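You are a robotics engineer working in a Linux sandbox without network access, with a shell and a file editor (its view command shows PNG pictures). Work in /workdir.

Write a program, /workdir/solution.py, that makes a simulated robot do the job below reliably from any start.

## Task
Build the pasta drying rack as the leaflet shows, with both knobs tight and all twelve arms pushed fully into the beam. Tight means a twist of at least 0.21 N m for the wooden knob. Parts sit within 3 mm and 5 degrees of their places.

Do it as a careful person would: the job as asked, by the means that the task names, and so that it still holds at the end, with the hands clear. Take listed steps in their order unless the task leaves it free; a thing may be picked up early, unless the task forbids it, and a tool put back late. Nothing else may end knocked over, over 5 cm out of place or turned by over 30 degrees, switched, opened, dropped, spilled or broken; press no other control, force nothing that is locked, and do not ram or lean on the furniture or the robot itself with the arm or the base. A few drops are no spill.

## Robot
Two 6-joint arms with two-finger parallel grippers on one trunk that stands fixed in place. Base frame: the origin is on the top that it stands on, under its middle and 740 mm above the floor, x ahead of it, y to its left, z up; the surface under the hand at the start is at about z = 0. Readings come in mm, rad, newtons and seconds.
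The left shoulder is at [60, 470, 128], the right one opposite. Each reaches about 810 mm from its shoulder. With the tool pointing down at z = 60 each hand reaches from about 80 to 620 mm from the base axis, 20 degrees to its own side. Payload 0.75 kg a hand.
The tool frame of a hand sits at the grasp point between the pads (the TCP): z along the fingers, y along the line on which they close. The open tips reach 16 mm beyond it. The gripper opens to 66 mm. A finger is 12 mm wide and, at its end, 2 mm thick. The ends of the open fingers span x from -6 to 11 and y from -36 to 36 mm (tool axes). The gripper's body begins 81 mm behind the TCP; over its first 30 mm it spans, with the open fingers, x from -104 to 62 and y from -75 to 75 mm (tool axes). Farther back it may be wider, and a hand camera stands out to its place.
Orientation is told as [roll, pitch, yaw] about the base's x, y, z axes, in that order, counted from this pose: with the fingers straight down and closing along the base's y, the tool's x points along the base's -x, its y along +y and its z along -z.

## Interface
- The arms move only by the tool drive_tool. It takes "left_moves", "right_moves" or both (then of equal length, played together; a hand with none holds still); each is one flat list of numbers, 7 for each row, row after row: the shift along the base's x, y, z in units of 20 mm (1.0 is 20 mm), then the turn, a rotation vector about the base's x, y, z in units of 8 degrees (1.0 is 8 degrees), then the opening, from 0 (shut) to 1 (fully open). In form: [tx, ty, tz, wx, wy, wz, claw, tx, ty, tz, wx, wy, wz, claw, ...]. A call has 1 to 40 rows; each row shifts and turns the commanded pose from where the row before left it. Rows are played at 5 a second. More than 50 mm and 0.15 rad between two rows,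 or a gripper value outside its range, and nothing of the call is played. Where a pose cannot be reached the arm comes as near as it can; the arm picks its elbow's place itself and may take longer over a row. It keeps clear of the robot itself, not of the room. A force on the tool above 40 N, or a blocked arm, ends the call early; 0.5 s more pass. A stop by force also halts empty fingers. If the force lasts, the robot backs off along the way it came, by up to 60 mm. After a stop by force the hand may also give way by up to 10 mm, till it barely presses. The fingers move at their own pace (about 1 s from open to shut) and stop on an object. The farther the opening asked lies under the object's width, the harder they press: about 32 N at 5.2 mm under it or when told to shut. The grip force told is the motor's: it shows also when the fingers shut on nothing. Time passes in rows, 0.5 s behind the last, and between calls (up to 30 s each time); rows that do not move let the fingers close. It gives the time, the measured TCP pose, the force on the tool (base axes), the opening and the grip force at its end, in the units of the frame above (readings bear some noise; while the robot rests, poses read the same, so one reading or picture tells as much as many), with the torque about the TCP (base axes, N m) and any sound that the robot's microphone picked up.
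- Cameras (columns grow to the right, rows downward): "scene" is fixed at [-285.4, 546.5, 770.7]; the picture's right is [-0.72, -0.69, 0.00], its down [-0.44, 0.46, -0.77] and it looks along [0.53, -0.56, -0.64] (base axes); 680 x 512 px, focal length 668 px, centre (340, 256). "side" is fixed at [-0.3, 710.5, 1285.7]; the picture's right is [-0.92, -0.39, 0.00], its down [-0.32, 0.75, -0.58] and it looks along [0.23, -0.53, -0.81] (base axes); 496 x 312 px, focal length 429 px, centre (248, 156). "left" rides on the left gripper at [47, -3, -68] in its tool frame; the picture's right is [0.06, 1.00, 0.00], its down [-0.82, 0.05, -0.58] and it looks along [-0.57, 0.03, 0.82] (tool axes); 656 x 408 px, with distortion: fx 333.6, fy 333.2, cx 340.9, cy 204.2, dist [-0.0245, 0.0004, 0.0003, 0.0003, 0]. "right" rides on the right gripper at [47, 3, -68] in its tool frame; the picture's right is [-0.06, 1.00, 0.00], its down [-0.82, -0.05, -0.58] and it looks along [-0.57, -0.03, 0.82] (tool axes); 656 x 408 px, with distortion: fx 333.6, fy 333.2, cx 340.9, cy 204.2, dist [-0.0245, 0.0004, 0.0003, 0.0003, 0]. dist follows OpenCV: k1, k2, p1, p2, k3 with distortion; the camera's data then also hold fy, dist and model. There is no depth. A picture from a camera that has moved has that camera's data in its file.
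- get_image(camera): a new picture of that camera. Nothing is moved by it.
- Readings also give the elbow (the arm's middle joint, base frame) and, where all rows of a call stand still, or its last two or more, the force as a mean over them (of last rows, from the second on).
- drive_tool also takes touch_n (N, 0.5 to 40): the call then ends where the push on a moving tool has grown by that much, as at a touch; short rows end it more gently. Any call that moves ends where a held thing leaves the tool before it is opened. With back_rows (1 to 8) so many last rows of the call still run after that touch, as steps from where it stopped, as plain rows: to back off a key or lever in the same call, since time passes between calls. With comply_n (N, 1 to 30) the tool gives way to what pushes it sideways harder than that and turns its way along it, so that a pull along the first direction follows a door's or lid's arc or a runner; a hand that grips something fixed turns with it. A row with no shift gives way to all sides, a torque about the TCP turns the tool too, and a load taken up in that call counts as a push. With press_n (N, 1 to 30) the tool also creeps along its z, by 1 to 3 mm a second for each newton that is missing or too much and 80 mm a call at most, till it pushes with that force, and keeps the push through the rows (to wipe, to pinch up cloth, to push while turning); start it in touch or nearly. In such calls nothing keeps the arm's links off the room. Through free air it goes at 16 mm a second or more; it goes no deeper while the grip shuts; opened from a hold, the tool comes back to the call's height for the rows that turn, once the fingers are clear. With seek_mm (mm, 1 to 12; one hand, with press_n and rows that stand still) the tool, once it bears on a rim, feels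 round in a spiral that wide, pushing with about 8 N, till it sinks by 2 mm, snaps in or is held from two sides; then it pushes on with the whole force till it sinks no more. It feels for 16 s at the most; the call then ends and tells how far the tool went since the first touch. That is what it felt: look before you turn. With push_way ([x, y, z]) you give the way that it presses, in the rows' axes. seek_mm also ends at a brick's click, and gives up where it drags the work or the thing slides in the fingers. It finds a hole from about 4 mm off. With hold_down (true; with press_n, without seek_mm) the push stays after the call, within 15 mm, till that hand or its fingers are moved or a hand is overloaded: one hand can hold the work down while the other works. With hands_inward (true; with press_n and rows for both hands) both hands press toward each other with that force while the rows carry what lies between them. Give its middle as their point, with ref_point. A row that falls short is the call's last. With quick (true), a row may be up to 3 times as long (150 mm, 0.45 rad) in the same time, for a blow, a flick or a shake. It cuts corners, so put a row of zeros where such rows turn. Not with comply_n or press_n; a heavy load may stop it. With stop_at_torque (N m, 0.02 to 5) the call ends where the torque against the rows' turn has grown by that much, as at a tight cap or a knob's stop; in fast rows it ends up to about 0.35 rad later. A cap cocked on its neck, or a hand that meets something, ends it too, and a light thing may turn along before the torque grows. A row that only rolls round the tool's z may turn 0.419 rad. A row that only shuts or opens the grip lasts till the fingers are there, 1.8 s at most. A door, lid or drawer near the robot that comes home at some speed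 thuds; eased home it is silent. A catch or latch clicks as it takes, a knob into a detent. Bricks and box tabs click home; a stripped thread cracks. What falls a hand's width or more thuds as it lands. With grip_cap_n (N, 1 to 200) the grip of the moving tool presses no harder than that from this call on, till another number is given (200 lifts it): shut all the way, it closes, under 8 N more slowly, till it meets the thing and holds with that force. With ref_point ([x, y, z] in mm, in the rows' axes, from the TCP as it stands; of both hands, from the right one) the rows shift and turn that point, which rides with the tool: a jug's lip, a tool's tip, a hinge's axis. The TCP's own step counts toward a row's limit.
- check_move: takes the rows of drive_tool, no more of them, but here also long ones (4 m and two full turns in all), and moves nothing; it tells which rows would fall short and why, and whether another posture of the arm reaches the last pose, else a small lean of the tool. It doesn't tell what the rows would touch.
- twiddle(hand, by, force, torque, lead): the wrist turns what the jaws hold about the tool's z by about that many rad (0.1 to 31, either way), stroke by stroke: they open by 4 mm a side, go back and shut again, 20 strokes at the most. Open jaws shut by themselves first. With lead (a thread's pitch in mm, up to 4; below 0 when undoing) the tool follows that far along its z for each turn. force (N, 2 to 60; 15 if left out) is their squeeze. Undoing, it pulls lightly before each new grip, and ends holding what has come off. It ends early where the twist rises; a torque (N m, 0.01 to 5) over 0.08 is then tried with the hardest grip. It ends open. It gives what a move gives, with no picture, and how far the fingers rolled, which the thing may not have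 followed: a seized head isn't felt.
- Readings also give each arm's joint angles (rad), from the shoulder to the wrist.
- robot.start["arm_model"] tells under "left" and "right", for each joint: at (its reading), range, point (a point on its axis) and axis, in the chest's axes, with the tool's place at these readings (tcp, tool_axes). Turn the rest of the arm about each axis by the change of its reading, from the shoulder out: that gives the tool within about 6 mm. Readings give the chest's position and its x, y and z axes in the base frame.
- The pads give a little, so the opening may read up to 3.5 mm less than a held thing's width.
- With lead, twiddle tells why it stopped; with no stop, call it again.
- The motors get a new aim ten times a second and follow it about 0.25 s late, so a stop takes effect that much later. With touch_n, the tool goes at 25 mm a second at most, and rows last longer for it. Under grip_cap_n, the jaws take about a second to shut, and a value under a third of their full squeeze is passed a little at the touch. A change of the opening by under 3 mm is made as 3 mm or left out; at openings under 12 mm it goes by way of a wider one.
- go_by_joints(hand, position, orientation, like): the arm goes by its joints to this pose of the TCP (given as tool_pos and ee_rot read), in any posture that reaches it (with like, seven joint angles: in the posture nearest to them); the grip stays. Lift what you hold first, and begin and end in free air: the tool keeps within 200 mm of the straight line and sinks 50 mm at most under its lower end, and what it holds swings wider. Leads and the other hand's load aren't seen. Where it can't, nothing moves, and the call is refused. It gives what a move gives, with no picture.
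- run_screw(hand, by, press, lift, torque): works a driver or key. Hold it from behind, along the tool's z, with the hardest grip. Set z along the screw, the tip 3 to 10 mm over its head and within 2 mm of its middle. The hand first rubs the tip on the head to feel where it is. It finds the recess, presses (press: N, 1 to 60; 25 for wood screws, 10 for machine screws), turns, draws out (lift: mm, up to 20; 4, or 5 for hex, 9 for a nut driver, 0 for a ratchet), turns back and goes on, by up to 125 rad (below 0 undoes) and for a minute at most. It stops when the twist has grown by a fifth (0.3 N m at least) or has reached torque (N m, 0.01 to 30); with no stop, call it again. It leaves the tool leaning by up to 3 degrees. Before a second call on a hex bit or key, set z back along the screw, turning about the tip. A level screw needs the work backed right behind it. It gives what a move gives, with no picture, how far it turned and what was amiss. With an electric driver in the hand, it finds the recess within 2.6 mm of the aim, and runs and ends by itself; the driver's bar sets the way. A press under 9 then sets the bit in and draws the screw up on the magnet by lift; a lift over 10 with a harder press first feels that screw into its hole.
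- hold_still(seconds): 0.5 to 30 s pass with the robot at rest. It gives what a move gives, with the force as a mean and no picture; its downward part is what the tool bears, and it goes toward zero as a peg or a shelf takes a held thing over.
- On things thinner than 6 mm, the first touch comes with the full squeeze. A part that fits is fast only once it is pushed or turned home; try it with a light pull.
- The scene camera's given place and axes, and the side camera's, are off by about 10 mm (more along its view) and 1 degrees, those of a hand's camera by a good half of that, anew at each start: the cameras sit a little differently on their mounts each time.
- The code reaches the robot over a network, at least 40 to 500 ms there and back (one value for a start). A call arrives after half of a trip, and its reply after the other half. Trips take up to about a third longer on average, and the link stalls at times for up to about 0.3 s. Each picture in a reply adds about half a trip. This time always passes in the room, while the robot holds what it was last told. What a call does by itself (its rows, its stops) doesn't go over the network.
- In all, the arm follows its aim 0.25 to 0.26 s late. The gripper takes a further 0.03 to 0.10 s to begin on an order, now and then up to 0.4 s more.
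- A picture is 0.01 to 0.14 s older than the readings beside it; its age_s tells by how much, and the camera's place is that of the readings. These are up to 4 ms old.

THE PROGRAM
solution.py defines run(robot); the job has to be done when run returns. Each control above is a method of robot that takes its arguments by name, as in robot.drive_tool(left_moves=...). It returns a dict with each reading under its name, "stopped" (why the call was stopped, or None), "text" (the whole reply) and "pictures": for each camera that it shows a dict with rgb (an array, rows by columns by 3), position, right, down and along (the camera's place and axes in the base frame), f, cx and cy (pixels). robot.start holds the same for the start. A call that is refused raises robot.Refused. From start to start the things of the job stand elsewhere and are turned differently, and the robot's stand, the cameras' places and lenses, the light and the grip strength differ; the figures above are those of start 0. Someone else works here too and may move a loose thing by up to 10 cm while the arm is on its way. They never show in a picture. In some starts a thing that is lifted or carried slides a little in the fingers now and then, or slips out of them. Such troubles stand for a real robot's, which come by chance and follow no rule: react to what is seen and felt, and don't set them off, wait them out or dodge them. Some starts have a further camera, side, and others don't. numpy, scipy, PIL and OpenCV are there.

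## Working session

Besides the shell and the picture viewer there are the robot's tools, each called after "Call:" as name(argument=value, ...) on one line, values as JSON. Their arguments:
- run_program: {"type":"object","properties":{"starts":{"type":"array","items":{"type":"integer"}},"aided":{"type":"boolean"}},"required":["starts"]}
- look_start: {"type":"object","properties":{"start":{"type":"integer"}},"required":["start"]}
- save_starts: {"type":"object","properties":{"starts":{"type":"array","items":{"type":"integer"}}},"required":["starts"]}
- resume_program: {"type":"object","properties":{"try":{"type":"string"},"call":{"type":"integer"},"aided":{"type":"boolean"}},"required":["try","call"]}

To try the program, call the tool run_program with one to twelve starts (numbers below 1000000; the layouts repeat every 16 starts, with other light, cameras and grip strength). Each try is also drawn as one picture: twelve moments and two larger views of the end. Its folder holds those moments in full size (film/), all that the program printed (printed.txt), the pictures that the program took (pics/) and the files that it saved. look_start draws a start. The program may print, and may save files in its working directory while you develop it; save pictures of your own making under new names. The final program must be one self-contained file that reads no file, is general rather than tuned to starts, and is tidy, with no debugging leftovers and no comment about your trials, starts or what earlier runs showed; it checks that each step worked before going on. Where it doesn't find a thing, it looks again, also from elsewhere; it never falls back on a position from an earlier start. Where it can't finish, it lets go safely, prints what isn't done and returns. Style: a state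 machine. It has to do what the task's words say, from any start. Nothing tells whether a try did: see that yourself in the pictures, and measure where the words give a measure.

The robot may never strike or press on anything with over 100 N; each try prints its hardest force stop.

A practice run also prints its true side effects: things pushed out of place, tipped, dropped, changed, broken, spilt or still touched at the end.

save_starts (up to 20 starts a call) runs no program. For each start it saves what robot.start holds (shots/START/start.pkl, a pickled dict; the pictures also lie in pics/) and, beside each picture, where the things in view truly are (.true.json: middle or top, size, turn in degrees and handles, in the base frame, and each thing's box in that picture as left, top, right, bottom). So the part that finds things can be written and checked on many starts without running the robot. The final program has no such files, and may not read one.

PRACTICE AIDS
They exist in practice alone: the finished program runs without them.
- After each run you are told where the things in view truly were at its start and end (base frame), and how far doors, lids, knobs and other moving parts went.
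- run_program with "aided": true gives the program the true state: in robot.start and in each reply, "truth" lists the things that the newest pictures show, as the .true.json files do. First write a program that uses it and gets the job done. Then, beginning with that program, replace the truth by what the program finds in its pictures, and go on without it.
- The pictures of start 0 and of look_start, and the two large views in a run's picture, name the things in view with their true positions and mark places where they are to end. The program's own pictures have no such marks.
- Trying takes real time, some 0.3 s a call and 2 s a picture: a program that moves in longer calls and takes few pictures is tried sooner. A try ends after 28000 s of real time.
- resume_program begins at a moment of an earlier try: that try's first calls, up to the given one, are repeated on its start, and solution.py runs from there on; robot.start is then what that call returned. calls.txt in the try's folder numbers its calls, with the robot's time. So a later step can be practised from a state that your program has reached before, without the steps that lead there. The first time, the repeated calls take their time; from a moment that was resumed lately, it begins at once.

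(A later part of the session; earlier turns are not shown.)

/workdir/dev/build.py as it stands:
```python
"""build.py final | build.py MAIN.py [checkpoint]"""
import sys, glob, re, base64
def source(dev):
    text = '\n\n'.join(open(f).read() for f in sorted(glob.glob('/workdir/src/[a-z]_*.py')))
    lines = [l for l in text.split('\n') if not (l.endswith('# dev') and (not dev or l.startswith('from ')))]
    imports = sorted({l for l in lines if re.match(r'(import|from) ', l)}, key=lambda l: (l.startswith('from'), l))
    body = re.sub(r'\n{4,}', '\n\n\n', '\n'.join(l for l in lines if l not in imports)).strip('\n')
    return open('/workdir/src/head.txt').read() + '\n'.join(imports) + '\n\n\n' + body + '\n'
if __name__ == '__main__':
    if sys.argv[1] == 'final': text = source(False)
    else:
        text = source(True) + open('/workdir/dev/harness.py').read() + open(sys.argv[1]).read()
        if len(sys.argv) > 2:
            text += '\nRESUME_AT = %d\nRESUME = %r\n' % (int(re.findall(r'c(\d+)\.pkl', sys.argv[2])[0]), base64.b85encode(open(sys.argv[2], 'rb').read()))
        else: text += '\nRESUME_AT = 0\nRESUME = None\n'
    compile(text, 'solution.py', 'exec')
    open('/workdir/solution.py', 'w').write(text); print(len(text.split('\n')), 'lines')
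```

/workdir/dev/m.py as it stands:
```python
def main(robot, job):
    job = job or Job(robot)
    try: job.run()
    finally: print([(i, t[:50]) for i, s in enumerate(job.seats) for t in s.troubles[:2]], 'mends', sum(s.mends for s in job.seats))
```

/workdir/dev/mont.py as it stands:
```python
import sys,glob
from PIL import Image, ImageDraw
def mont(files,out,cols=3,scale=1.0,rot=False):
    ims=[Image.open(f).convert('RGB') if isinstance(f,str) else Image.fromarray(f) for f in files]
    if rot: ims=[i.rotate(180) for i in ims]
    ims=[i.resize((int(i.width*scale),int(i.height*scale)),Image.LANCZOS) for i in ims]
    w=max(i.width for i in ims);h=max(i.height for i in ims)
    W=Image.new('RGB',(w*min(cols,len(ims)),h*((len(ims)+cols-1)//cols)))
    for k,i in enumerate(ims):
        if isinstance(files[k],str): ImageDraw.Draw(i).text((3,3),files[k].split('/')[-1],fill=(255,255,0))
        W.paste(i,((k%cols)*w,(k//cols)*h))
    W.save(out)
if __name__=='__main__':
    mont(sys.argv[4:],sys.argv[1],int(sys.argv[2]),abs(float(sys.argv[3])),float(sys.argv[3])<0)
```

```bash
cd /workdir && grep -v "residual\|picture\|follow\|bear" runs/046_start40/notes.txt | cut -c1-150 | head -60
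```

```text
997 STATE check arm 17
998 drive_tool {'left_moves': 14} t1589.0 p[311.3, 535.1, 311.6] F[7.2, 1.9, 5.1] M[0.04, -0.35, -0.03] gap66.0 
999 drive_tool {'right_moves': 18} t1593.4 p[307.6, -197.7, 356.1] F[-7.9, -5.8, -9.4] M[0.17, -0.21, -0.12] gap66.0 
1000 CHECK arm True [-0.0 -0.2 -0.1 | -0.0 0.1 -0.5] short -0.0 +- 0.6 p0.97 e1.00
1000 STATE choose arm 17
1000 STATE fetch arm 18
1001 drive_tool {'right_moves': 14} t1597.4 p[240.2, -527.9, 86.5] F[8.8, 0.5, -1.3] M[0.07, 0.28, -0.11] gap66.0 
1003 drive_tool {'right_moves': 5} t1599.3 p[219.4, -536.5, 53.1] F[0.2, 0.2, 5.0] M[0.02, 0.32, -0.13] gap22.3 
1003   settle right [1.7 -1.9 0.4 | 0.3 -0.1 -0.1]
1005 drive_tool {'right_moves': 5} t1601.1 p[207.5, -546.4, 30.8] F[0.7, 0.7, 5.3] M[-0.01, 0.28, -0.12] gap22.3 
1006   settle right [-1.0 -1.2 -1.2 | 0.3 -0.0 -0.2]
1007 drive_tool {'right_moves': 1} t1602.1 p[206.1, -547.9, 29.0] F[2.3, 0.1, 3.1] M[-0.07, 0.3, -0.1] gap22.3 
1007   settle right [0.2 0.3 0.6 | -0.0 -0.1 0.2]
1008 drive_tool {'right_moves': 1} t1603.1 p[205.9, -548.1, 28.9] F[-1.2, 0.1, 1.3] M[0.05, -0.18, -0.02] gap8.4 
1009 drive_tool {'right_moves': 6} t1604.9 p[208.4, -547.7, 89.3] F[2.1, -0.9, -7.1] M[-0.06, -0.3, 0.1] gap8.4 
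1009 STATE insert arm 18
1010 drive_tool {'right_moves': 27} t1610.9 p[351.4, -169.0, 266.1] F[-7.1, -4.0, -5.4] M[0.02, -0.22, -0.11] gap8.4 
1011 drive_tool {'left_moves': 14} t1614.9 p[305.4, 45.3, 306.8] F[-5.2, 5.1, -1.5] M[0.18, 0.04, -0.31] gap66.0 
1013   seen [-25.9 1.0 13.8 | -1.8 15.0 -0.1]
1014 drive_tool {'right_moves': 5} t1617.3 p[347.2, -165.2, 245.7] F[10.3, 5.6, 2.5] M[-0.02, 0.26, 0.2] gap8.4 
1016   seen [-4.1 -1.0 11.1 | -0.3 14.4 -0.3]
1016   settle right [1.0 2.1 -1.1 | 0.6 -0.2 -0.4]
1017 drive_tool {'right_moves': 1} t1619.0 p[347.3, -163.6, 243.4] F[6.3, 4.3, 0.7] M[-0.08, -0.11, -0.06] gap8.4 
1017   settle right [0.4 0.6 0.6 | -0.1 0.3 0.2]
1018 drive_tool {'right_moves': 6} t1620.7 p[346.7, -150.0, 243.4] F[-6.5, -5.0, -2.7] M[-0.11, 0.2, 0.17] gap8.4 
1019 drive_tool {'right_moves': 1} t1621.5 p[347.3, -147.3, 242.0] F[-7.7, -5.8, -2.7] M[-0.15, 0.18, 0.18] gap8.4 
1020 drive_tool {'right_moves': 4} t1622.9 p[345.9, -148.8, 241.7] F[11.8, 6.7, 3.2] M[-0.01, 0.27, 0.08] gap8.4 
1021 drive_tool {'right_moves': 5} t1624.5 p[346.7, -147.9, 239.5] F[-6.9, -5.0, -2.3] M[0.17, -0.25, -0.15] gap8.4 
1022 drive_tool {'right_moves': 18} t1628.6 p[345.7, -144.6, 252.8] F[-5.8, -6.9, -5.6] M[0.26, -0.12, -0.09] gap8.4 
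1024   seen [2.9 -1.0 -8.7 | 1.7 0.4 -0.3]
1024 ENTER arm [2.9 -1.0 -8.7 | 1.7 0.4 -0.3]
1025 drive_tool {'right_moves': 5} t1631.0 p[346.9, -137.9, 254.2] F[-8.5, -8.2, -8.9] M[0.0, -0.27, -0.14] gap8.4 
1027   seen [1.9 -0.2 -10.3 | 0.2 1.5 -1.1]
1027   slide False yielded 3.5 depth 10.3
1028 drive_tool {'right_moves': 9} t1634.2 p[346.1, -130.5, 255.5] F[-3.0, -3.3, -2.2] M[-0.17, 0.11, 0.03] gap8.4 
1030   seen [1.0 -1.1 -19.2 | 0.6 0.1 -0.3]
1030   slide True yielded 1.7 depth 19.2
1031 drive_tool {'right_moves': 4} t1636.3 p[346.6, -126.4, 256.1] F[-8.7, -10.2, -7.3] M[0.09, -0.29, -0.06] gap8.4 
1033   seen [0.8 -1.2 -19.3 | 0.1 1.3 -0.6]
1033   slide False yielded 5.9 depth 19.3
1033 STATE fasten arm 18
1034 drive_tool {'right_moves': 1} t1637.9 p[346.7, -126.2, 256.1] F[-0.3, -2.2, -2.8] M[0.15, -0.09, -0.04] gap8.4 
1035 drive_tool {'right_moves': 1} t1638.9 p[346.7, -126.1, 256.3] F[-0.8, 0.1, -2.0] M[-0.06, -0.08, 0.0] gap24.5 
1036 drive_tool {'right_moves': 5} t1640.5 p[347.8, -139.4, 294.8] F[2.1, 2.0, -4.7] M[0.15, -0.29, -0.07] gap24.5 
1036 STATE check arm 18
1037 drive_tool {'left_moves': 14} t1643.9 p[311.3, 536.5, 311.1] F[7.3, 1.8, 4.8] M[-0.01, -0.35, -0.08] gap66.0 
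1038 drive_tool {'right_moves': 9} t1646.5 p[337.2, -169.2, 350.4] F[-6.7, -11.3, -11.1] M[0.24, -0.13, 0.14] gap66.0 
1039 CHECK arm True [0.0 0.1 -0.0 | 0.0 0.0 -0.5] short 0.0 +- 0.5 p0.99 e1.00
1039 STATE choose arm 18
```

```bash
cd /workdir && python3 dev/build.py dev/m.py && rm -rf tmp/src_047 && cp -r src tmp/src_047 && df -h . | tail -1
```

```text
2558 lines
/dev/vda        252G  7.9G   74G  10% /
```

Call:
run_program(starts=[44,45,46,47,49,51,55,56,58,59,48,50])

```text
start 44: the program ran to its end; ended at 1906 s after 1164 calls; force stops 0; side effects: none; picture: runs/047_start44/film.png
truly, at the start (base frame, mm): rack base middle [303.0, -198.0, 15.0], turned 107.0 degrees; cross foot middle [229.0, 72.0, 15.0], turned 23.0 degrees; rack post middle [341.0, -39.0, 15.0], turned -88.0 degrees; cross foot middle [272.0, -369.0, 15.0], turned 4.0 degrees; rack post middle [379.0, -308.0, 15.0], turned -90.0 degrees; rack beam middle [110.0, 93.0, 13.0], turned -2.0 degrees; drying arm middle [337.0, 229.0, 19.0], turned -100.0 degrees; drying arm middle [376.0, 221.0, 19.0], turned -100.0 degrees; drying arm middle [415.0, 214.0, 19.0], turned -100.0 degrees; drying arm middle [455.0, 207.0, 19.0], turned -100.0 degrees; drying arm middle [494.0, 200.0, 19.0], turned -100.0 degrees; drying arm middle [533.0, 193.0, 19.0], turned -100.0 degrees; drying arm middle [413.0, -527.0, 19.0], turned -98.0 degrees; drying arm middle [452.0, -533.0, 19.0], turned -98.0 degrees; drying arm middle [492.0, -538.0, 19.0], turned -98.0 degrees; drying arm middle [532.0, -544.0, 19.0], turned -98.0 degrees
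truly, at the end (base frame, mm): rack base middle [238.0, -88.0, 15.0], turned 96.0 degrees; cross foot middle [134.0, -99.0, 15.0], turned -84.0 degrees; rack post middle [192.0, -93.0, 139.0], turned 5.0 degrees; cross foot middle [343.0, -78.0, 15.0], turned -84.0 degrees; rack post middle [284.0, -84.0, 139.0], turned 5.0 degrees; rack beam middle [239.0, -89.0, 243.0], turned 96.0 degrees; drying arm middle [345.0, 0.0, 239.0], turned -85.0 degrees; drying arm middle [252.0, -10.0, 239.0], turned -83.0 degrees; drying arm middle [208.0, -14.0, 239.0], turned -84.0 degrees; drying arm middle [117.0, -24.0, 239.0], turned -84.0 degrees; drying arm middle [162.0, -19.0, 239.0], turned -85.0 degrees; drying arm middle [298.0, -5.0, 239.0], turned -84.0 degrees; drying arm middle [223.0, -168.0, 239.0], turned 96.0 degrees; drying arm middle [133.0, -177.0, 239.0], turned 97.0 degrees; drying arm middle [180.0, -173.0, 239.0], turned 97.0 degrees; drying arm middle [270.0, -164.0, 239.0], turned 96.0 degrees
The rack is built.
[(4, 'the beam does not go in')] mends 0
calls 1164 real 2397 s, cpu 184 s

start 45: the program ran to its end; ended at 685 s after 258 calls; force stops 0; side effects: none; picture: runs/047_start45/film.png
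truly, at the start (base frame, mm): rack base middle [363.0, -169.0, 15.0], turned -87.0 degrees; cross foot middle [297.0, -1.0, 15.0], turned 174.0 degrees; rack post middle [373.0, -64.0, 15.0], turned -92.0 degrees; cross foot middle [353.0, -252.0, 15.0], turned 173.0 degrees; rack post middle [327.0, -332.0, 15.0], turned -100.0 degrees; rack beam middle [122.0, -64.0, 13.0], turned 174.0 degrees; drying arm middle [291.0, 161.0, 19.0], turned -74.0 degrees; drying arm middle [330.0, 172.0, 19.0], turned -74.0 degrees; drying arm middle [368.0, 182.0, 19.0], turned -74.0 degrees; drying arm middle [407.0, 193.0, 19.0], turned -74.0 degrees; drying arm middle [445.0, 204.0, 19.0], turned -74.0 degrees; drying arm middle [484.0, 215.0, 19.0], turned -74.0 degrees; drying arm middle [289.0, -607.0, 19.0], turned -86.0 degrees; drying arm middle [329.0, -604.0, 19.0], turned -86.0 degrees; drying arm middle [369.0, -602.0, 19.0], turned -86.0 degrees; drying arm middle [409.0, -599.0, 19.0], turned -86.0 degrees
truly, at the end (base frame, mm): rack base middle [359.0, -168.0, 15.0], turned -87.0 degrees; cross foot middle [464.0, -161.0, 15.0], turned -87.0 degrees; rack post middle [398.0, -450.0, 15.0], turned 120.0 degrees; cross foot middle [250.0, -126.0, 33.0], turned 91.0 degrees; rack post middle [327.0, -332.0, 15.0], turned -100.0 degrees; rack beam middle [122.0, -64.0, 13.0], turned 174.0 degrees; drying arm middle [291.0, 161.0, 19.0], turned -74.0 degrees; drying arm middle [330.0, 172.0, 19.0], turned -74.0 degrees; drying arm middle [368.0, 182.0, 19.0], turned -74.0 degrees; drying arm middle [407.0, 193.0, 19.0], turned -74.0 degrees; drying arm middle [445.0, 204.0, 19.0], turned -74.0 degrees; drying arm middle [484.0, 215.0, 19.0], turned -74.0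 degrees; drying arm middle [289.0, -607.0, 19.0], turned -86.0 degrees; drying arm middle [329.0, -604.0, 19.0], turned -86.0 degrees; drying arm middle [369.0, -602.0, 19.0], turned -86.0 degrees; drying arm middle [409.0, -599.0, 19.0], turned -86.0 degrees
Given up, since a part is nowhere to be seen: foot. Not fitted: 1 x foot, 2 x post, 1 x beam, 2 x knob, 12 x arm.
[(1, 'stopped in row 8 (right hand): the held thing left'), (1, 'a part is nowhere to be seen: foot')] mends 0
calls 258 real 619 s, cpu 82 s

start 46: the program ran to its end; ended at 769 s after 406 calls; force stops 0; side effects: none; picture: runs/047_start46/film.png
truly, at the start (base frame, mm): rack base middle [316.0, -107.0, 15.0], turned 100.0 degrees; cross foot middle [282.0, 63.0, 15.0], turned -5.0 degrees; rack post middle [367.0, -6.0, 15.0], turned -91.0 degrees; cross foot middle [331.0, -337.0, 15.0], turned -3.0 degrees; rack post middle [379.0, -258.0, 15.0], turned -90.0 degrees; rack beam middle [301.0, 151.0, 13.0], turned 90.0 degrees; drying arm middle [262.0, 286.0, 19.0], turned -92.0 degrees; drying arm middle [302.0, 284.0, 19.0], turned -92.0 degrees; drying arm middle [342.0, 283.0, 19.0], turned -92.0 degrees; drying arm middle [382.0, 281.0, 19.0], turned -92.0 degrees; drying arm middle [422.0, 279.0, 19.0], turned -92.0 degrees; drying arm middle [462.0, 278.0, 19.0], turned -92.0 degrees; drying arm middle [253.0, -504.0, 19.0], turned -100.0 degrees; drying arm middle [292.0, -511.0, 19.0], turned -100.0 degrees; drying arm middle [332.0, -518.0, 19.0], turned -100.0 degrees; drying arm middle [371.0, -524.0, 19.0], turned -100.0 degrees
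truly, at the end (base frame, mm): rack base middle [213.0, -90.0, 15.0], turned 97.0 degrees; cross foot middle [109.0, -102.0, 15.0], turned -83.0 degrees; rack post middle [170.0, -95.0, 139.0], turned -83.0 degrees; cross foot middle [318.0, -78.0, 15.0], turned -83.0 degrees; rack post middle [259.0, -85.0, 139.0], turned 7.0 degrees; rack beam middle [215.0, -77.0, 253.0], turned -68.0 degrees; drying arm middle [262.0, 286.0, 19.0], turned -92.0 degrees; drying arm middle [302.0, 284.0, 19.0], turned -92.0 degrees; drying arm middle [342.0, 283.0, 19.0], turned -92.0 degrees; drying arm middle [382.0, 281.0, 19.0], turned -92.0 degrees; drying arm middle [422.0, 279.0, 19.0], turned -92.0 degrees; drying arm middle [462.0, 278.0, 19.0], turned -92.0 degrees; drying arm middle [253.0, -504.0, 19.0], turned -100.0 degrees; drying arm middle [292.0, -511.0, 19.0], turned -100.0 degrees; drying arm middle [332.0, -518.0, 19.0], turned -100.0 degrees; drying arm middle [371.0, -524.0, 19.0], turned -100.0 degrees
Given up, since a part is nowhere to be seen: beam. Not fitted: 1 x beam, 2 x knob, 12 x arm.
[(4, 'the beam is not in its seat'), (4, 'a part is nowhere to be seen: beam')] mends 0
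calls 406 real 782 s, cpu 88 s

start 47: the program ran to its end; ended at 1671 s after 1089 calls; force stops 0; side effects: none; picture: runs/047_start47/film.png
truly, at the start (base frame, mm): rack base middle [368.0, -148.0, 15.0], turned -95.0 degrees; cross foot middle [358.0, 1.0, 15.0], turned -1.0 degrees; rack post middle [383.0, -58.0, 15.0], turned -85.0 degrees; cross foot middle [118.0, -298.0, 15.0], turned 135.0 degrees; rack post middle [381.0, -309.0, 15.0], turned -101.0 degrees; rack beam middle [188.0, 91.0, 13.0], turned -4.0 degrees; drying arm middle [361.0, 143.0, 19.0], turned -62.0 degrees; drying arm middle [396.0, 161.0, 19.0], turned -62.0 degrees; drying arm middle [431.0, 180.0, 19.0], turned -62.0 degrees; drying arm middle [467.0, 199.0, 19.0], turned -62.0 degrees; drying arm middle [502.0, 218.0, 19.0], turned -62.0 degrees; drying arm middle [537.0, 236.0, 19.0], turned -62.0 degrees; drying arm middle [229.0, -513.0, 19.0], turned -76.0 degrees; drying arm middle [268.0, -503.0, 19.0], turned -76.0 degrees; drying arm middle [307.0, -493.0, 19.0], turned -76.0 degrees; drying arm middle [345.0, -483.0, 19.0], turned -76.0 degrees
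truly, at the end (base frame, mm): rack base middle [227.0, -84.0, 15.0], turned -85.0 degrees; cross foot middle [332.0, -75.0, 15.0], turned 95.0 degrees; rack post middle [181.0, -88.0, 139.0], turned -86.0 degrees; cross foot middle [123.0, -93.0, 15.0], turned 95.0 degrees; rack post middle [273.0, -80.0, 139.0], turned 4.0 degrees; rack beam middle [228.0, -85.0, 243.0], turned 95.0 degrees; drying arm middle [335.0, 3.0, 239.0], turned -85.0 degrees; drying arm middle [288.0, -1.0, 239.0], turned -84.0 degrees; drying arm middle [243.0, -5.0, 239.0], turned -85.0 degrees; drying arm middle [197.0, -10.0, 239.0], turned -85.0 degrees; drying arm middle [152.0, -14.0, 239.0], turned -85.0 degrees; drying arm middle [106.0, -18.0, 239.0], turned -85.0 degrees; drying arm middle [350.0, -151.0, 239.0], turned 96.0 degrees; drying arm middle [304.0, -155.0, 239.0], turned 96.0 degrees; drying arm middle [258.0, -159.0, 239.0], turned 95.0 degrees; drying arm middle [211.0, -164.0, 239.0], turned 95.0 degrees
The rack is built.
[] mends 0
calls 1089 real 2094 s, cpu 172 s

start 49: the program ran to its end; ended at 1671 s after 907 calls; force stops 0; side effects: none; picture: runs/047_start49/film.png
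truly, at the start (base frame, mm): rack base middle [335.0, -86.0, 15.0], turned -89.0 degrees; cross foot middle [145.0, -4.0, 15.0], turned -90.0 degrees; rack post middle [326.0, 20.0, 15.0], turned -101.0 degrees; cross foot middle [326.0, -317.0, 15.0], turned -8.0 degrees; rack post middle [301.0, -182.0, 15.0], turned -85.0 degrees; rack beam middle [371.0, 123.0, 13.0], turned -92.0 degrees; drying arm middle [221.0, 281.0, 19.0], turned -93.0 degrees; drying arm middle [261.0, 279.0, 19.0], turned -93.0 degrees; drying arm middle [301.0, 277.0, 19.0], turned -93.0 degrees; drying arm middle [340.0, 275.0, 19.0], turned -93.0 degrees; drying arm middle [380.0, 273.0, 19.0], turned -93.0 degrees; drying arm middle [420.0, 271.0, 19.0], turned -93.0 degrees; drying arm middle [228.0, -506.0, 19.0], turned -95.0 degrees; drying arm middle [267.0, -510.0, 19.0], turned -95.0 degrees; drying arm middle [307.0, -514.0, 19.0], turned -95.0 degrees; drying arm middle [347.0, -518.0, 19.0], turned -95.0 degrees
truly, at the end (base frame, mm): rack base middle [329.0, -91.0, 15.0], turned -90.0 degrees; cross foot middle [434.0, -90.0, 15.0], turned -90.0 degrees; rack post middle [71.0, 196.0, 15.0], turned -179.0 degrees; cross foot middle [224.0, -91.0, 15.0], turned 90.0 degrees; rack post middle [375.0, -91.0, 139.0], turned 0.0 degrees; rack beam middle [371.0, 123.0, 13.0], turned -92.0 degrees; drying arm middle [221.0, 281.0, 19.0], turned -93.0 degrees; drying arm middle [261.0, 279.0, 19.0], turned -93.0 degrees; drying arm middle [301.0, 277.0, 19.0], turned -93.0 degrees; drying arm middle [340.0, 275.0, 19.0], turned -93.0 degrees; drying arm middle [380.0, 273.0, 19.0], turned -93.0 degrees; drying arm middle [420.0, 271.0, 19.0], turned -93.0 degrees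; drying arm middle [228.0, -506.0, 19.0], turned -95.0 degrees; drying arm middle [267.0, -510.0, 19.0], turned -95.0 degrees; drying arm middle [307.0, -514.0, 19.0], turned -95.0 degrees; drying arm middle [347.0, -518.0, 19.0], turned -95.0 degrees
Given up, since the post does not go in. Not fitted: 1 x post, 1 x beam, 2 x knob, 12 x arm.
[(0, 'the post is not where it was'), (3, 'the post does not go in'), (3, 'the post does not go in')] mends 0
calls 907 real 1859 s, cpu 149 s

start 51: the program ran to its end; ended at 1834 s after 1102 calls; force stops 0; side effects: none; picture: runs/047_start51/film.png
truly, at the start (base frame, mm): rack base middle [288.0, -143.0, 15.0], turned -83.0 degrees; cross foot middle [117.0, 91.0, 15.0], turned 86.0 degrees; rack post middle [314.0, 33.0, 15.0], turned -95.0 degrees; cross foot middle [298.0, -363.0, 15.0], turned 3.0 degrees; rack post middle [303.0, -261.0, 15.0], turned -84.0 degrees; rack beam middle [333.0, 116.0, 13.0], turned -93.0 degrees; drying arm middle [297.0, 268.0, 19.0], turned -96.0 degrees; drying arm middle [337.0, 264.0, 19.0], turned -96.0 degrees; drying arm middle [376.0, 259.0, 19.0], turned -96.0 degrees; drying arm middle [416.0, 255.0, 19.0], turned -96.0 degrees; drying arm middle [456.0, 251.0, 19.0], turned -96.0 degrees; drying arm middle [496.0, 246.0, 19.0], turned -96.0 degrees; drying arm middle [294.0, -519.0, 19.0], turned -74.0 degrees; drying arm middle [332.0, -508.0, 19.0], turned -74.0 degrees; drying arm middle [371.0, -496.0, 19.0], turned -74.0 degrees; drying arm middle [409.0, -485.0, 19.0], turned -74.0 degrees
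truly, at the end (base frame, mm): rack base middle [229.0, -85.0, 15.0], turned -82.0 degrees; cross foot middle [334.0, -71.0, 15.0], turned 98.0 degrees; rack post middle [184.0, -91.0, 139.0], turned -173.0 degrees; cross foot middle [126.0, -99.0, 15.0], turned -82.0 degrees; rack post middle [275.0, -78.0, 139.0], turned 8.0 degrees; rack beam middle [230.0, -85.0, 243.0], turned 97.0 degrees; drying arm middle [288.0, 0.0, 239.0], turned -83.0 degrees; drying arm middle [151.0, -17.0, 239.0], turned -83.0 degrees; drying arm middle [105.0, -23.0, 239.0], turned -82.0 degrees; drying arm middle [197.0, -11.0, 239.0], turned 97.0 degrees; drying arm middle [242.0, -5.0, 239.0], turned 98.0 degrees; drying arm middle [334.0, 7.0, 239.0], turned 97.0 degrees; drying arm middle [355.0, -146.0, 239.0], turned 98.0 degrees; drying arm middle [309.0, -153.0, 239.0], turned 98.0 degrees; drying arm middle [264.0, -159.0, 239.0], turned 98.0 degrees; drying arm middle [217.0, -164.0, 239.0], turned 98.0 degrees
The rack is built.
[(0, 'the foot is not where it was')] mends 0
calls 1102 real 2281 s, cpu 170 s

start 55: the program ran to its end; ended at 2319 s after 1408 calls; force stops 0; side effects: none; picture: runs/047_start55/film.png
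truly, at the start (base frame, mm): rack base middle [299.0, -157.0, 15.0], turned -107.0 degrees; cross foot middle [132.0, 234.0, 15.0], turned -123.0 degrees; rack post middle [379.0, -47.0, 15.0], turned -88.0 degrees; cross foot middle [222.0, -358.0, 15.0], turned 178.0 degrees; rack post middle [340.0, -268.0, 15.0], turned -87.0 degrees; rack beam middle [624.0, 205.0, 13.0], turned -5.0 degrees; drying arm middle [257.0, 189.0, 19.0], turned -92.0 degrees; drying arm middle [297.0, 187.0, 19.0], turned -92.0 degrees; drying arm middle [337.0, 186.0, 19.0], turned -92.0 degrees; drying arm middle [377.0, 184.0, 19.0], turned -92.0 degrees; drying arm middle [417.0, 182.0, 19.0], turned -92.0 degrees; drying arm middle [457.0, 180.0, 19.0], turned -92.0 degrees; drying arm middle [231.0, -476.0, 19.0], turned -111.0 degrees; drying arm middle [268.0, -491.0, 19.0], turned -111.0 degrees; drying arm middle [305.0, -505.0, 19.0], turned -111.0 degrees; drying arm middle [343.0, -519.0, 19.0], turned -111.0 degrees
truly, at the end (base frame, mm): rack base middle [225.0, -73.0, 15.0], turned -97.0 degrees; cross foot middle [121.0, -60.0, 15.0], turned 84.0 degrees; rack post middle [271.0, -78.0, 139.0], turned -6.0 degrees; cross foot middle [329.0, -84.0, 15.0], turned -96.0 degrees; rack post middle [179.0, -67.0, 139.0], turned -97.0 degrees; rack beam middle [225.0, -72.0, 243.0], turned -98.0 degrees; drying arm middle [350.0, -11.0, 240.0], turned -99.0 degrees; drying arm middle [258.0, 2.0, 239.0], turned 82.0 degrees; drying arm middle [211.0, 8.0, 239.0], turned -97.0 degrees; drying arm middle [166.0, 14.0, 239.0], turned -98.0 degrees; drying arm middle [121.0, 20.0, 239.0], turned -97.0 degrees; drying arm middle [304.0, -5.0, 239.0], turned 82.0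 degrees; drying arm middle [228.0, -475.0, 19.0], turned -111.0 degrees; drying arm middle [265.0, -490.0, 19.0], turned -111.0 degrees; drying arm middle [302.0, -504.0, 19.0], turned -111.0 degrees; drying arm middle [340.0, -519.0, 19.0], turned -111.0 degrees
Given up, since the arm cannot be led in with this grasp. Not fitted: 6 x arm.
[(0, 'the foot is not where it was'), (1, 'the foot is not where it was'), (1, 'a part is nowhere to be seen: foot'), (8, 'the arm does not go in'), (8, 'the arm does not go in'), (13, 'the arm cannot be led in with this grasp'), (13, 'the arm cannot be led in with this grasp')] mends 0
calls 1408 real 2852 s, cpu 241 s

start 56: the program ran to its end; ended at 1967 s after 1156 calls; force stops 0; side effects: none; picture: runs/047_start56/film.png
truly, at the start (base frame, mm): rack base middle [202.0, -143.0, 15.0], turned -98.0 degrees; cross foot middle [399.0, -144.0, 15.0], turned -109.0 degrees; rack post middle [329.0, -2.0, 15.0], turned -90.0 degrees; cross foot middle [381.0, -386.0, 15.0], turned -22.0 degrees; rack post middle [315.0, -271.0, 15.0], turned -89.0 degrees; rack beam middle [287.0, 67.0, 13.0], turned 97.0 degrees; drying arm middle [169.0, 235.0, 19.0], turned -85.0 degrees; drying arm middle [209.0, 238.0, 19.0], turned -85.0 degrees; drying arm middle [249.0, 241.0, 19.0], turned -85.0 degrees; drying arm middle [288.0, 245.0, 19.0], turned -85.0 degrees; drying arm middle [328.0, 248.0, 19.0], turned -85.0 degrees; drying arm middle [368.0, 252.0, 19.0], turned -85.0 degrees; drying arm middle [202.0, -530.0, 19.0], turned -94.0 degrees; drying arm middle [242.0, -533.0, 19.0], turned -94.0 degrees; drying arm middle [282.0, -535.0, 19.0], turned -94.0 degrees; drying arm middle [322.0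, -538.0, 19.0], turned -94.0 degrees
truly, at the end (base frame, mm): rack base middle [232.0, -89.0, 15.0], turned -86.0 degrees; cross foot middle [128.0, -97.0, 15.0], turned -86.0 degrees; rack post middle [278.0, -85.0, 139.0], turned -176.0 degrees; cross foot middle [337.0, -81.0, 15.0], turned 94.0 degrees; rack post middle [187.0, -92.0, 139.0], turned -86.0 degrees; rack beam middle [232.0, -89.0, 243.0], turned 95.0 degrees; drying arm middle [339.0, -3.0, 239.0], turned -85.0 degrees; drying arm middle [294.0, -6.0, 239.0], turned -85.0 degrees; drying arm middle [248.0, -10.0, 239.0], turned -85.0 degrees; drying arm middle [202.0, -14.0, 239.0], turned -85.0 degrees; drying arm middle [158.0, -18.0, 239.0], turned -86.0 degrees; drying arm middle [111.0, -22.0, 239.0], turned -85.0 degrees; drying arm middle [354.0, -156.0, 239.0], turned 95.0 degrees; drying arm middle [307.0, -160.0, 239.0], turned 94.0 degrees; drying arm middle [262.0, -164.0, 239.0], turned 95.0 degrees; drying arm middle [215.0, -168.0, 239.0], turned 94.0 degrees
The rack is built.
[] mends 0
calls 1156 real 2478 s, cpu 170 s

start 58: the program ran to its end; ended at 1850 s after 1251 calls; force stops 0; side effects: none; picture: runs/047_start58/film.png
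truly, at the start (base frame, mm): rack base middle [388.0, -146.0, 15.0], turned -83.0 degrees; cross foot middle [149.0, -191.0, 15.0], turned -101.0 degrees; rack post middle [379.0, -52.0, 15.0], turned -90.0 degrees; cross foot middle [333.0, -445.0, 15.0], turned 8.0 degrees; rack post middle [377.0, -314.0, 15.0], turned -87.0 degrees; rack beam middle [263.0, 28.0, 13.0], turned -97.0 degrees; drying arm middle [362.0, 179.0, 19.0], turned -73.0 degrees; drying arm middle [400.0, 190.0, 19.0], turned -73.0 degrees; drying arm middle [439.0, 202.0, 19.0], turned -73.0 degrees; drying arm middle [477.0, 214.0, 19.0], turned -73.0 degrees; drying arm middle [515.0, 226.0, 19.0], turned -73.0 degrees; drying arm middle [553.0, 237.0, 19.0], turned -73.0 degrees; drying arm middle [197.0, -568.0, 19.0], turned -94.0 degrees; drying arm middle [236.0, -570.0, 19.0], turned -94.0 degrees; drying arm middle [276.0, -573.0, 19.0], turned -94.0 degrees; drying arm middle [316.0, -576.0, 19.0], turned -94.0 degrees
truly, at the end (base frame, mm): rack base middle [238.0, -100.0, 15.0], turned -79.0 degrees; cross foot middle [341.0, -80.0, 15.0], turned 101.0 degrees; rack post middle [283.0, -91.0, 139.0], turned 11.0 degrees; cross foot middle [135.0, -121.0, 15.0], turned 101.0 degrees; rack post middle [193.0, -109.0, 139.0], turned -79.0 degrees; rack beam middle [238.0, -101.0, 243.0], turned -78.0 degrees; drying arm middle [289.0, -12.0, 239.0], turned -78.0 degrees; drying arm middle [245.0, -21.0, 239.0], turned -78.0 degrees; drying arm middle [200.0, -30.0, 239.0], turned -78.0 degrees; drying arm middle [156.0, -39.0, 239.0], turned -79.0 degrees; drying arm middle [111.0, -49.0, 239.0], turned -79.0 degrees; drying arm middle [335.0, -2.0, 239.0], turned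 -78.0 degrees; drying arm middle [367.0, -153.0, 240.0], turned 102.0 degrees; drying arm middle [321.0, -162.0, 239.0], turned 102.0 degrees; drying arm middle [276.0, -172.0, 239.0], turned 102.0 degrees; drying arm middle [231.0, -181.0, 239.0], turned 101.0 degrees
The rack is built.
[(0, 'stopped in row 6 (right hand): the held thing left'), (5, 'the knob is not where it was'), (5, 'the knob does not go in')] mends 1
calls 1251 real 2364 s, cpu 194 s

start 59: the program ran to its end; ended at 1736 s after 1089 calls; force stops 0; side effects: none; picture: runs/047_start59/film.png
truly, at the start (base frame, mm): rack base middle [385.0, -155.0, 15.0], turned -99.0 degrees; cross foot middle [404.0, 1.0, 15.0], turned 5.0 degrees; rack post middle [402.0, -58.0, 15.0], turned -89.0 degrees; cross foot middle [378.0, -393.0, 15.0], turned 178.0 degrees; rack post middle [346.0, -297.0, 15.0], turned -94.0 degrees; rack beam middle [374.0, 71.0, 13.0], turned -95.0 degrees; drying arm middle [356.0, 202.0, 19.0], turned -76.0 degrees; drying arm middle [395.0, 211.0, 19.0], turned -76.0 degrees; drying arm middle [433.0, 221.0, 19.0], turned -76.0 degrees; drying arm middle [472.0, 230.0, 19.0], turned -76.0 degrees; drying arm middle [511.0, 239.0, 19.0], turned -76.0 degrees; drying arm middle [550.0, 249.0, 19.0], turned -76.0 degrees; drying arm middle [225.0, -559.0, 19.0], turned -73.0 degrees; drying arm middle [263.0, -547.0, 19.0], turned -73.0 degrees; drying arm middle [301.0, -535.0, 19.0], turned -73.0 degrees; drying arm middle [340.0, -523.0, 19.0], turned -73.0 degrees
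truly, at the end (base frame, mm): rack base middle [237.0, -85.0, 15.0], turned -85.0 degrees; cross foot middle [133.0, -95.0, 15.0], turned -85.0 degrees; rack post middle [192.0, -91.0, 139.0], turned -85.0 degrees; cross foot middle [342.0, -76.0, 15.0], turned -85.0 degrees; rack post middle [283.0, -83.0, 139.0], turned 5.0 degrees; rack beam middle [238.0, -89.0, 243.0], turned 95.0 degrees; drying arm middle [299.0, -5.0, 240.0], turned -84.0 degrees; drying arm middle [253.0, -10.0, 240.0], turned -84.0 degrees; drying arm middle [207.0, -13.0, 240.0], turned -85.0 degrees; drying arm middle [162.0, -18.0, 240.0], turned -85.0 degrees; drying arm middle [116.0, -23.0, 240.0], turned -84.0 degrees; drying arm middle [345.0, 0.0, 240.0], turned -85.0 degrees; drying arm middle [360.0, -154.0, 239.0], turned -84.0 degrees; drying arm middle [315.0, -159.0, 238.0], turned 96.0 degrees; drying arm middle [268.0, -163.0, 238.0], turned 95.0 degrees; drying arm middle [223.0, -167.0, 238.0], turned 97.0 degrees
The rack is built.
[(4, 'the beam is not where it was')] mends 0
calls 1089 real 2255 s, cpu 174 s

start 48: the program ran to its end; ended at 1910 s after 1196 calls; force stops 0; side effects: none; picture: runs/047_start48/film.png
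truly, at the start (base frame, mm): rack base middle [322.0, -143.0, 15.0], turned 87.0 degrees; cross foot middle [303.0, 68.0, 15.0], turned -2.0 degrees; rack post middle [274.0, -33.0, 15.0], turned -79.0 degrees; cross foot middle [272.0, -328.0, 15.0], turned -5.0 degrees; rack post middle [293.0, -223.0, 15.0], turned -88.0 degrees; rack beam middle [328.0, 127.0, 13.0], turned -90.0 degrees; drying arm middle [228.0, 275.0, 19.0], turned -95.0 degrees; drying arm middle [268.0, 272.0, 19.0], turned -95.0 degrees; drying arm middle [307.0, 269.0, 19.0], turned -95.0 degrees; drying arm middle [347.0, 265.0, 19.0], turned -95.0 degrees; drying arm middle [387.0, 262.0, 19.0], turned -95.0 degrees; drying arm middle [427.0, 258.0, 19.0], turned -95.0 degrees; drying arm middle [266.0, -516.0, 19.0], turned -96.0 degrees; drying arm middle [306.0, -520.0, 19.0], turned -96.0 degrees; drying arm middle [346.0, -523.0, 19.0], turned -96.0 degrees; drying arm middle [385.0, -527.0, 19.0], turned -96.0 degrees
truly, at the end (base frame, mm): rack base middle [227.0, -88.0, 15.0], turned 97.0 degrees; cross foot middle [123.0, -101.0, 15.0], turned -83.0 degrees; rack post middle [273.0, -82.0, 139.0], turned 7.0 degrees; cross foot middle [332.0, -76.0, 15.0], turned 97.0 degrees; rack post middle [182.0, -93.0, 139.0], turned -84.0 degrees; rack beam middle [228.0, -88.0, 243.0], turned 98.0 degrees; drying arm middle [333.0, 4.0, 239.0], turned 97.0 degrees; drying arm middle [286.0, -2.0, 239.0], turned 98.0 degrees; drying arm middle [240.0, -9.0, 239.0], turned 98.0 degrees; drying arm middle [104.0, -27.0, 239.0], turned -82.0 degrees; drying arm middle [150.0, -21.0, 239.0], turned -83.0 degrees; drying arm middle [195.0, -15.0, 239.0], turned 97.0 degrees;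 drying arm middle [352.0, -149.0, 239.0], turned 98.0 degrees; drying arm middle [306.0, -156.0, 239.0], turned 97.0 degrees; drying arm middle [261.0, -162.0, 239.0], turned 97.0 degrees; drying arm middle [216.0, -168.0, 239.0], turned 98.0 degrees
The rack is built.
[(1, 'something keeps the fingers from the foot')] mends 1
calls 1196 real 2374 s, cpu 193 s

start 50: the program ran to its end; ended at 2348 s after 1255 calls; force stops 0; side effects: none; picture: runs/047_start50/film.png
truly, at the start (base frame, mm): rack base middle [344.0, -158.0, 15.0], turned 100.0 degrees; cross foot middle [104.0, -86.0, 15.0], turned 11.0 degrees; rack post middle [365.0, -57.0, 15.0], turned -90.0 degrees; cross foot middle [420.0, -339.0, 15.0], turned 14.0 degrees; rack post middle [276.0, -260.0, 15.0], turned -93.0 degrees; rack beam middle [382.0, 79.0, 13.0], turned -91.0 degrees; drying arm middle [280.0, 230.0, 19.0], turned -100.0 degrees; drying arm middle [319.0, 223.0, 19.0], turned -100.0 degrees; drying arm middle [359.0, 216.0, 19.0], turned -100.0 degrees; drying arm middle [398.0, 210.0, 19.0], turned -100.0 degrees; drying arm middle [438.0, 203.0, 19.0], turned -100.0 degrees; drying arm middle [477.0, 196.0, 19.0], turned -100.0 degrees; drying arm middle [252.0, -587.0, 19.0], turned -87.0 degrees; drying arm middle [292.0, -585.0, 19.0], turned -87.0 degrees; drying arm middle [332.0, -583.0, 19.0], turned -87.0 degrees; drying arm middle [372.0, -581.0, 19.0], turned -87.0 degrees
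truly, at the end (base frame, mm): rack base middle [232.0, -83.0, 15.0], turned 97.0 degrees; cross foot middle [337.0, -71.0, 15.0], turned -83.0 degrees; rack post middle [278.0, -78.0, 139.0], turned 7.0 degrees; cross foot middle [128.0, -95.0, 15.0], turned 97.0 degrees; rack post middle [187.0, -88.0, 139.0], turned -83.0 degrees; rack beam middle [232.0, -83.0, 243.0], turned 97.0 degrees; drying arm middle [337.0, 9.0, 239.0], turned -83.0 degrees; drying arm middle [291.0, 2.0, 239.0], turned -83.0 degrees; drying arm middle [200.0, -9.0, 239.0], turned -83.0 degrees; drying arm middle [109.0, -21.0, 239.0], turned -83.0 degrees; drying arm middle [154.0, -15.0, 239.0], turned -83.0 degrees; drying arm middle [245.0, -4.0, 239.0], turned -83.0 degrees; drying arm middle [312.0, -150.0, 239.0], turned 98.0 degrees; drying arm middle [357.0, -145.0, 239.0], turned 98.0 degrees; drying arm middle [265.0, -157.0, 239.0], turned 98.0 degrees; drying arm middle [220.0, -163.0, 239.0], turned 98.0 degrees
The rack is built.
[(1, 'stopped in row 6 (right hand): the held thing left'), (4, 'stopped in row 4 (left hand): the held thing left '), (4, 'stopped in row 10 (left hand): the held thing left'), (13, 'the arm does not go in'), (18, 'a part is nowhere to be seen: arm')] mends 0
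calls 1255 real 2887 s, cpu 218 s
```

```bash
cd /workdir; grep "STATE\|TROUBLE\|ENTER\|SHORT" runs/047_start49/notes.txt | grep -v "choose\|search" | cut -c1-90 | sed -n 12,52p; echo; grep "STATE\|TROUBLE\|ENTER\|SHORT\|CHECK" runs/047_start46/notes.txt | grep -v "choose\|search" | cut -c1-110 | sed -n '/shift_rack/,$p' | head -24
```

```text
107 STATE insert foot 1
124 ENTER foot [-0.5 0.7 -5.2 | 0.4 0.1 0.3]
124 STATE fasten foot 1
135 STATE check foot 1
137 STATE fetch post 2
147 STATE insert post 2
161 ENTER post [0.1 -0.7 -9.9 | -0.7 0.1 0.5]
167 SHORT -7.679337367577411
167 STATE fasten post 2
170 STATE check post 2
172 STATE fetch post 3
185 STATE insert post 3
201 ENTER post [4.9 -0.2 -4.4 | -0.4 -1.9 -1.8]
205 SHORT 16.460856344200298
221 ENTER post [5.2 -2.8 -4.3 | -1.0 -2.2 -1.5]
224 SHORT 17.10630332610424
236 ENTER post [3.0 3.7 -4.5 | -0.0 0.3 -0.0]
240 SHORT 18.766414532926856
253 ENTER post [4.3 4.0 -4.4 | 0.1 -0.4 0.1]
257 SHORT 17.561419772947218
260 TROUBLE the post does not go in
260 STATE recover post 3
273 STATE fetch post 3
284 STATE insert post 3
297 ENTER post [5.9 3.1 -4.5 | -0.1 -1.0 -1.4]
301 SHORT 17.594195893863066
314 ENTER post [4.3 2.3 -4.4 | 0.3 -0.5 -0.1]
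318 SHORT 17.470977459586887
330 ENTER post [3.6 3.9 -4.6 | -0.2 -0.2 0.1]
333 SHORT 17.428917566365875
346 ENTER post [2.9 3.5 -4.1 | -0.1 -0.4 -0.4]
350 SHORT 17.895362596374618
353 TROUBLE the post does not go in
353 STATE recover post 3
366 STATE fetch post 3
375 STATE insert post 3
388 ENTER post [5.4 2.8 -4.3 | -0.0 -1.4 -1.6]
392 SHORT 17.624521310869763
403 ENTER post [4.3 2.8 -4.4 | 0.3 -0.3 -0.4]
407 SHORT 16.965150179089672
420 ENTER post [3.3 5.7 -4.8 | 0.9 -0.4 0.2]

182 STATE shift_rack beam 4
203 STATE set_aside beam 4
221 STATE fetch beam 4
231 STATE insert beam 4
247 ENTER beam [-1.3 -1.4 -3.9 | 5.9 0.6 -0.4]
261 ENTER beam [-0.9 -1.3 -1.7 | 3.5 0.2 -1.1]
267 SHORT 33.43562305732148
267 STATE fasten beam 4
270 STATE check beam 4
272 CHECK beam False [-0.0 0.0 -0.0 | 0.0 0.0 0.0] short -0.0 +- 3.0 False
275 CHECK beam False [-0.0 -0.0 -0.0 | 0.0 0.0 0.0] short -0.0 +- 3.0 False
278 CHECK beam False [-0.0 0.0 9.1 | 0.0 0.0 0.0] short 9.1 +- 3.0 False
281 CHECK beam False [-0.0 0.0 9.1 | 0.0 0.0 0.0] short 9.1 +- 3.0 False
281 TROUBLE the beam is not in its seat
281 STATE recover beam 4
295 TROUBLE a part is nowhere to be seen: beam
295 STATE recover beam 4
313 TROUBLE a part is nowhere to be seen: beam
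313 STATE recover beam 4
331 TROUBLE a part is nowhere to be seen: beam
331 STATE recover beam 4
350 TROUBLE a part is nowhere to be seen: beam
350 STATE recover beam 4
369 TROUBLE a part is nowhere to be seen: beam
```

```bash
cd /workdir && cat dev/g.sh; W=125 dev/g.sh 047_start49 284 301 "bear\|seen\|follow.*\(post\|base\)\|ENTER\|SHORT\|settle"; ls runs/047_start49/v028[5-9]* runs/047_start49/v029* runs/047_start49/v030[01]*; python3 dev/mont.py tmp/m.png 2 1 $(ls runs/047_start49/v028[5-9]* runs/047_start49/v029* | tail -4)
```

```text
#!/bin/bash
# g.sh RUN [from] [to] [pattern]
awk -v a=${2:-0} -v b=${3:-99999} '$1+0>=a && $1+0<=b' /workdir/runs/$1/notes.txt | grep -E "${4:-STATE|FOUND \[|ENTER|SHORT|RELEASED|CHECK|bear|stopped|seen|MISSING|TROUBLE}" | cut -c1-${W:-130}
runs/047_start49/v0287_right.jpg
runs/047_start49/v0288_left.jpg
runs/047_start49/v0290_right.jpg
runs/047_start49/v0291_left.jpg
runs/047_start49/v0296_right.jpg
runs/047_start49/v0297_left.jpg
runs/047_start49/v0300_right.jpg
runs/047_start49/v0301_left.jpg
```

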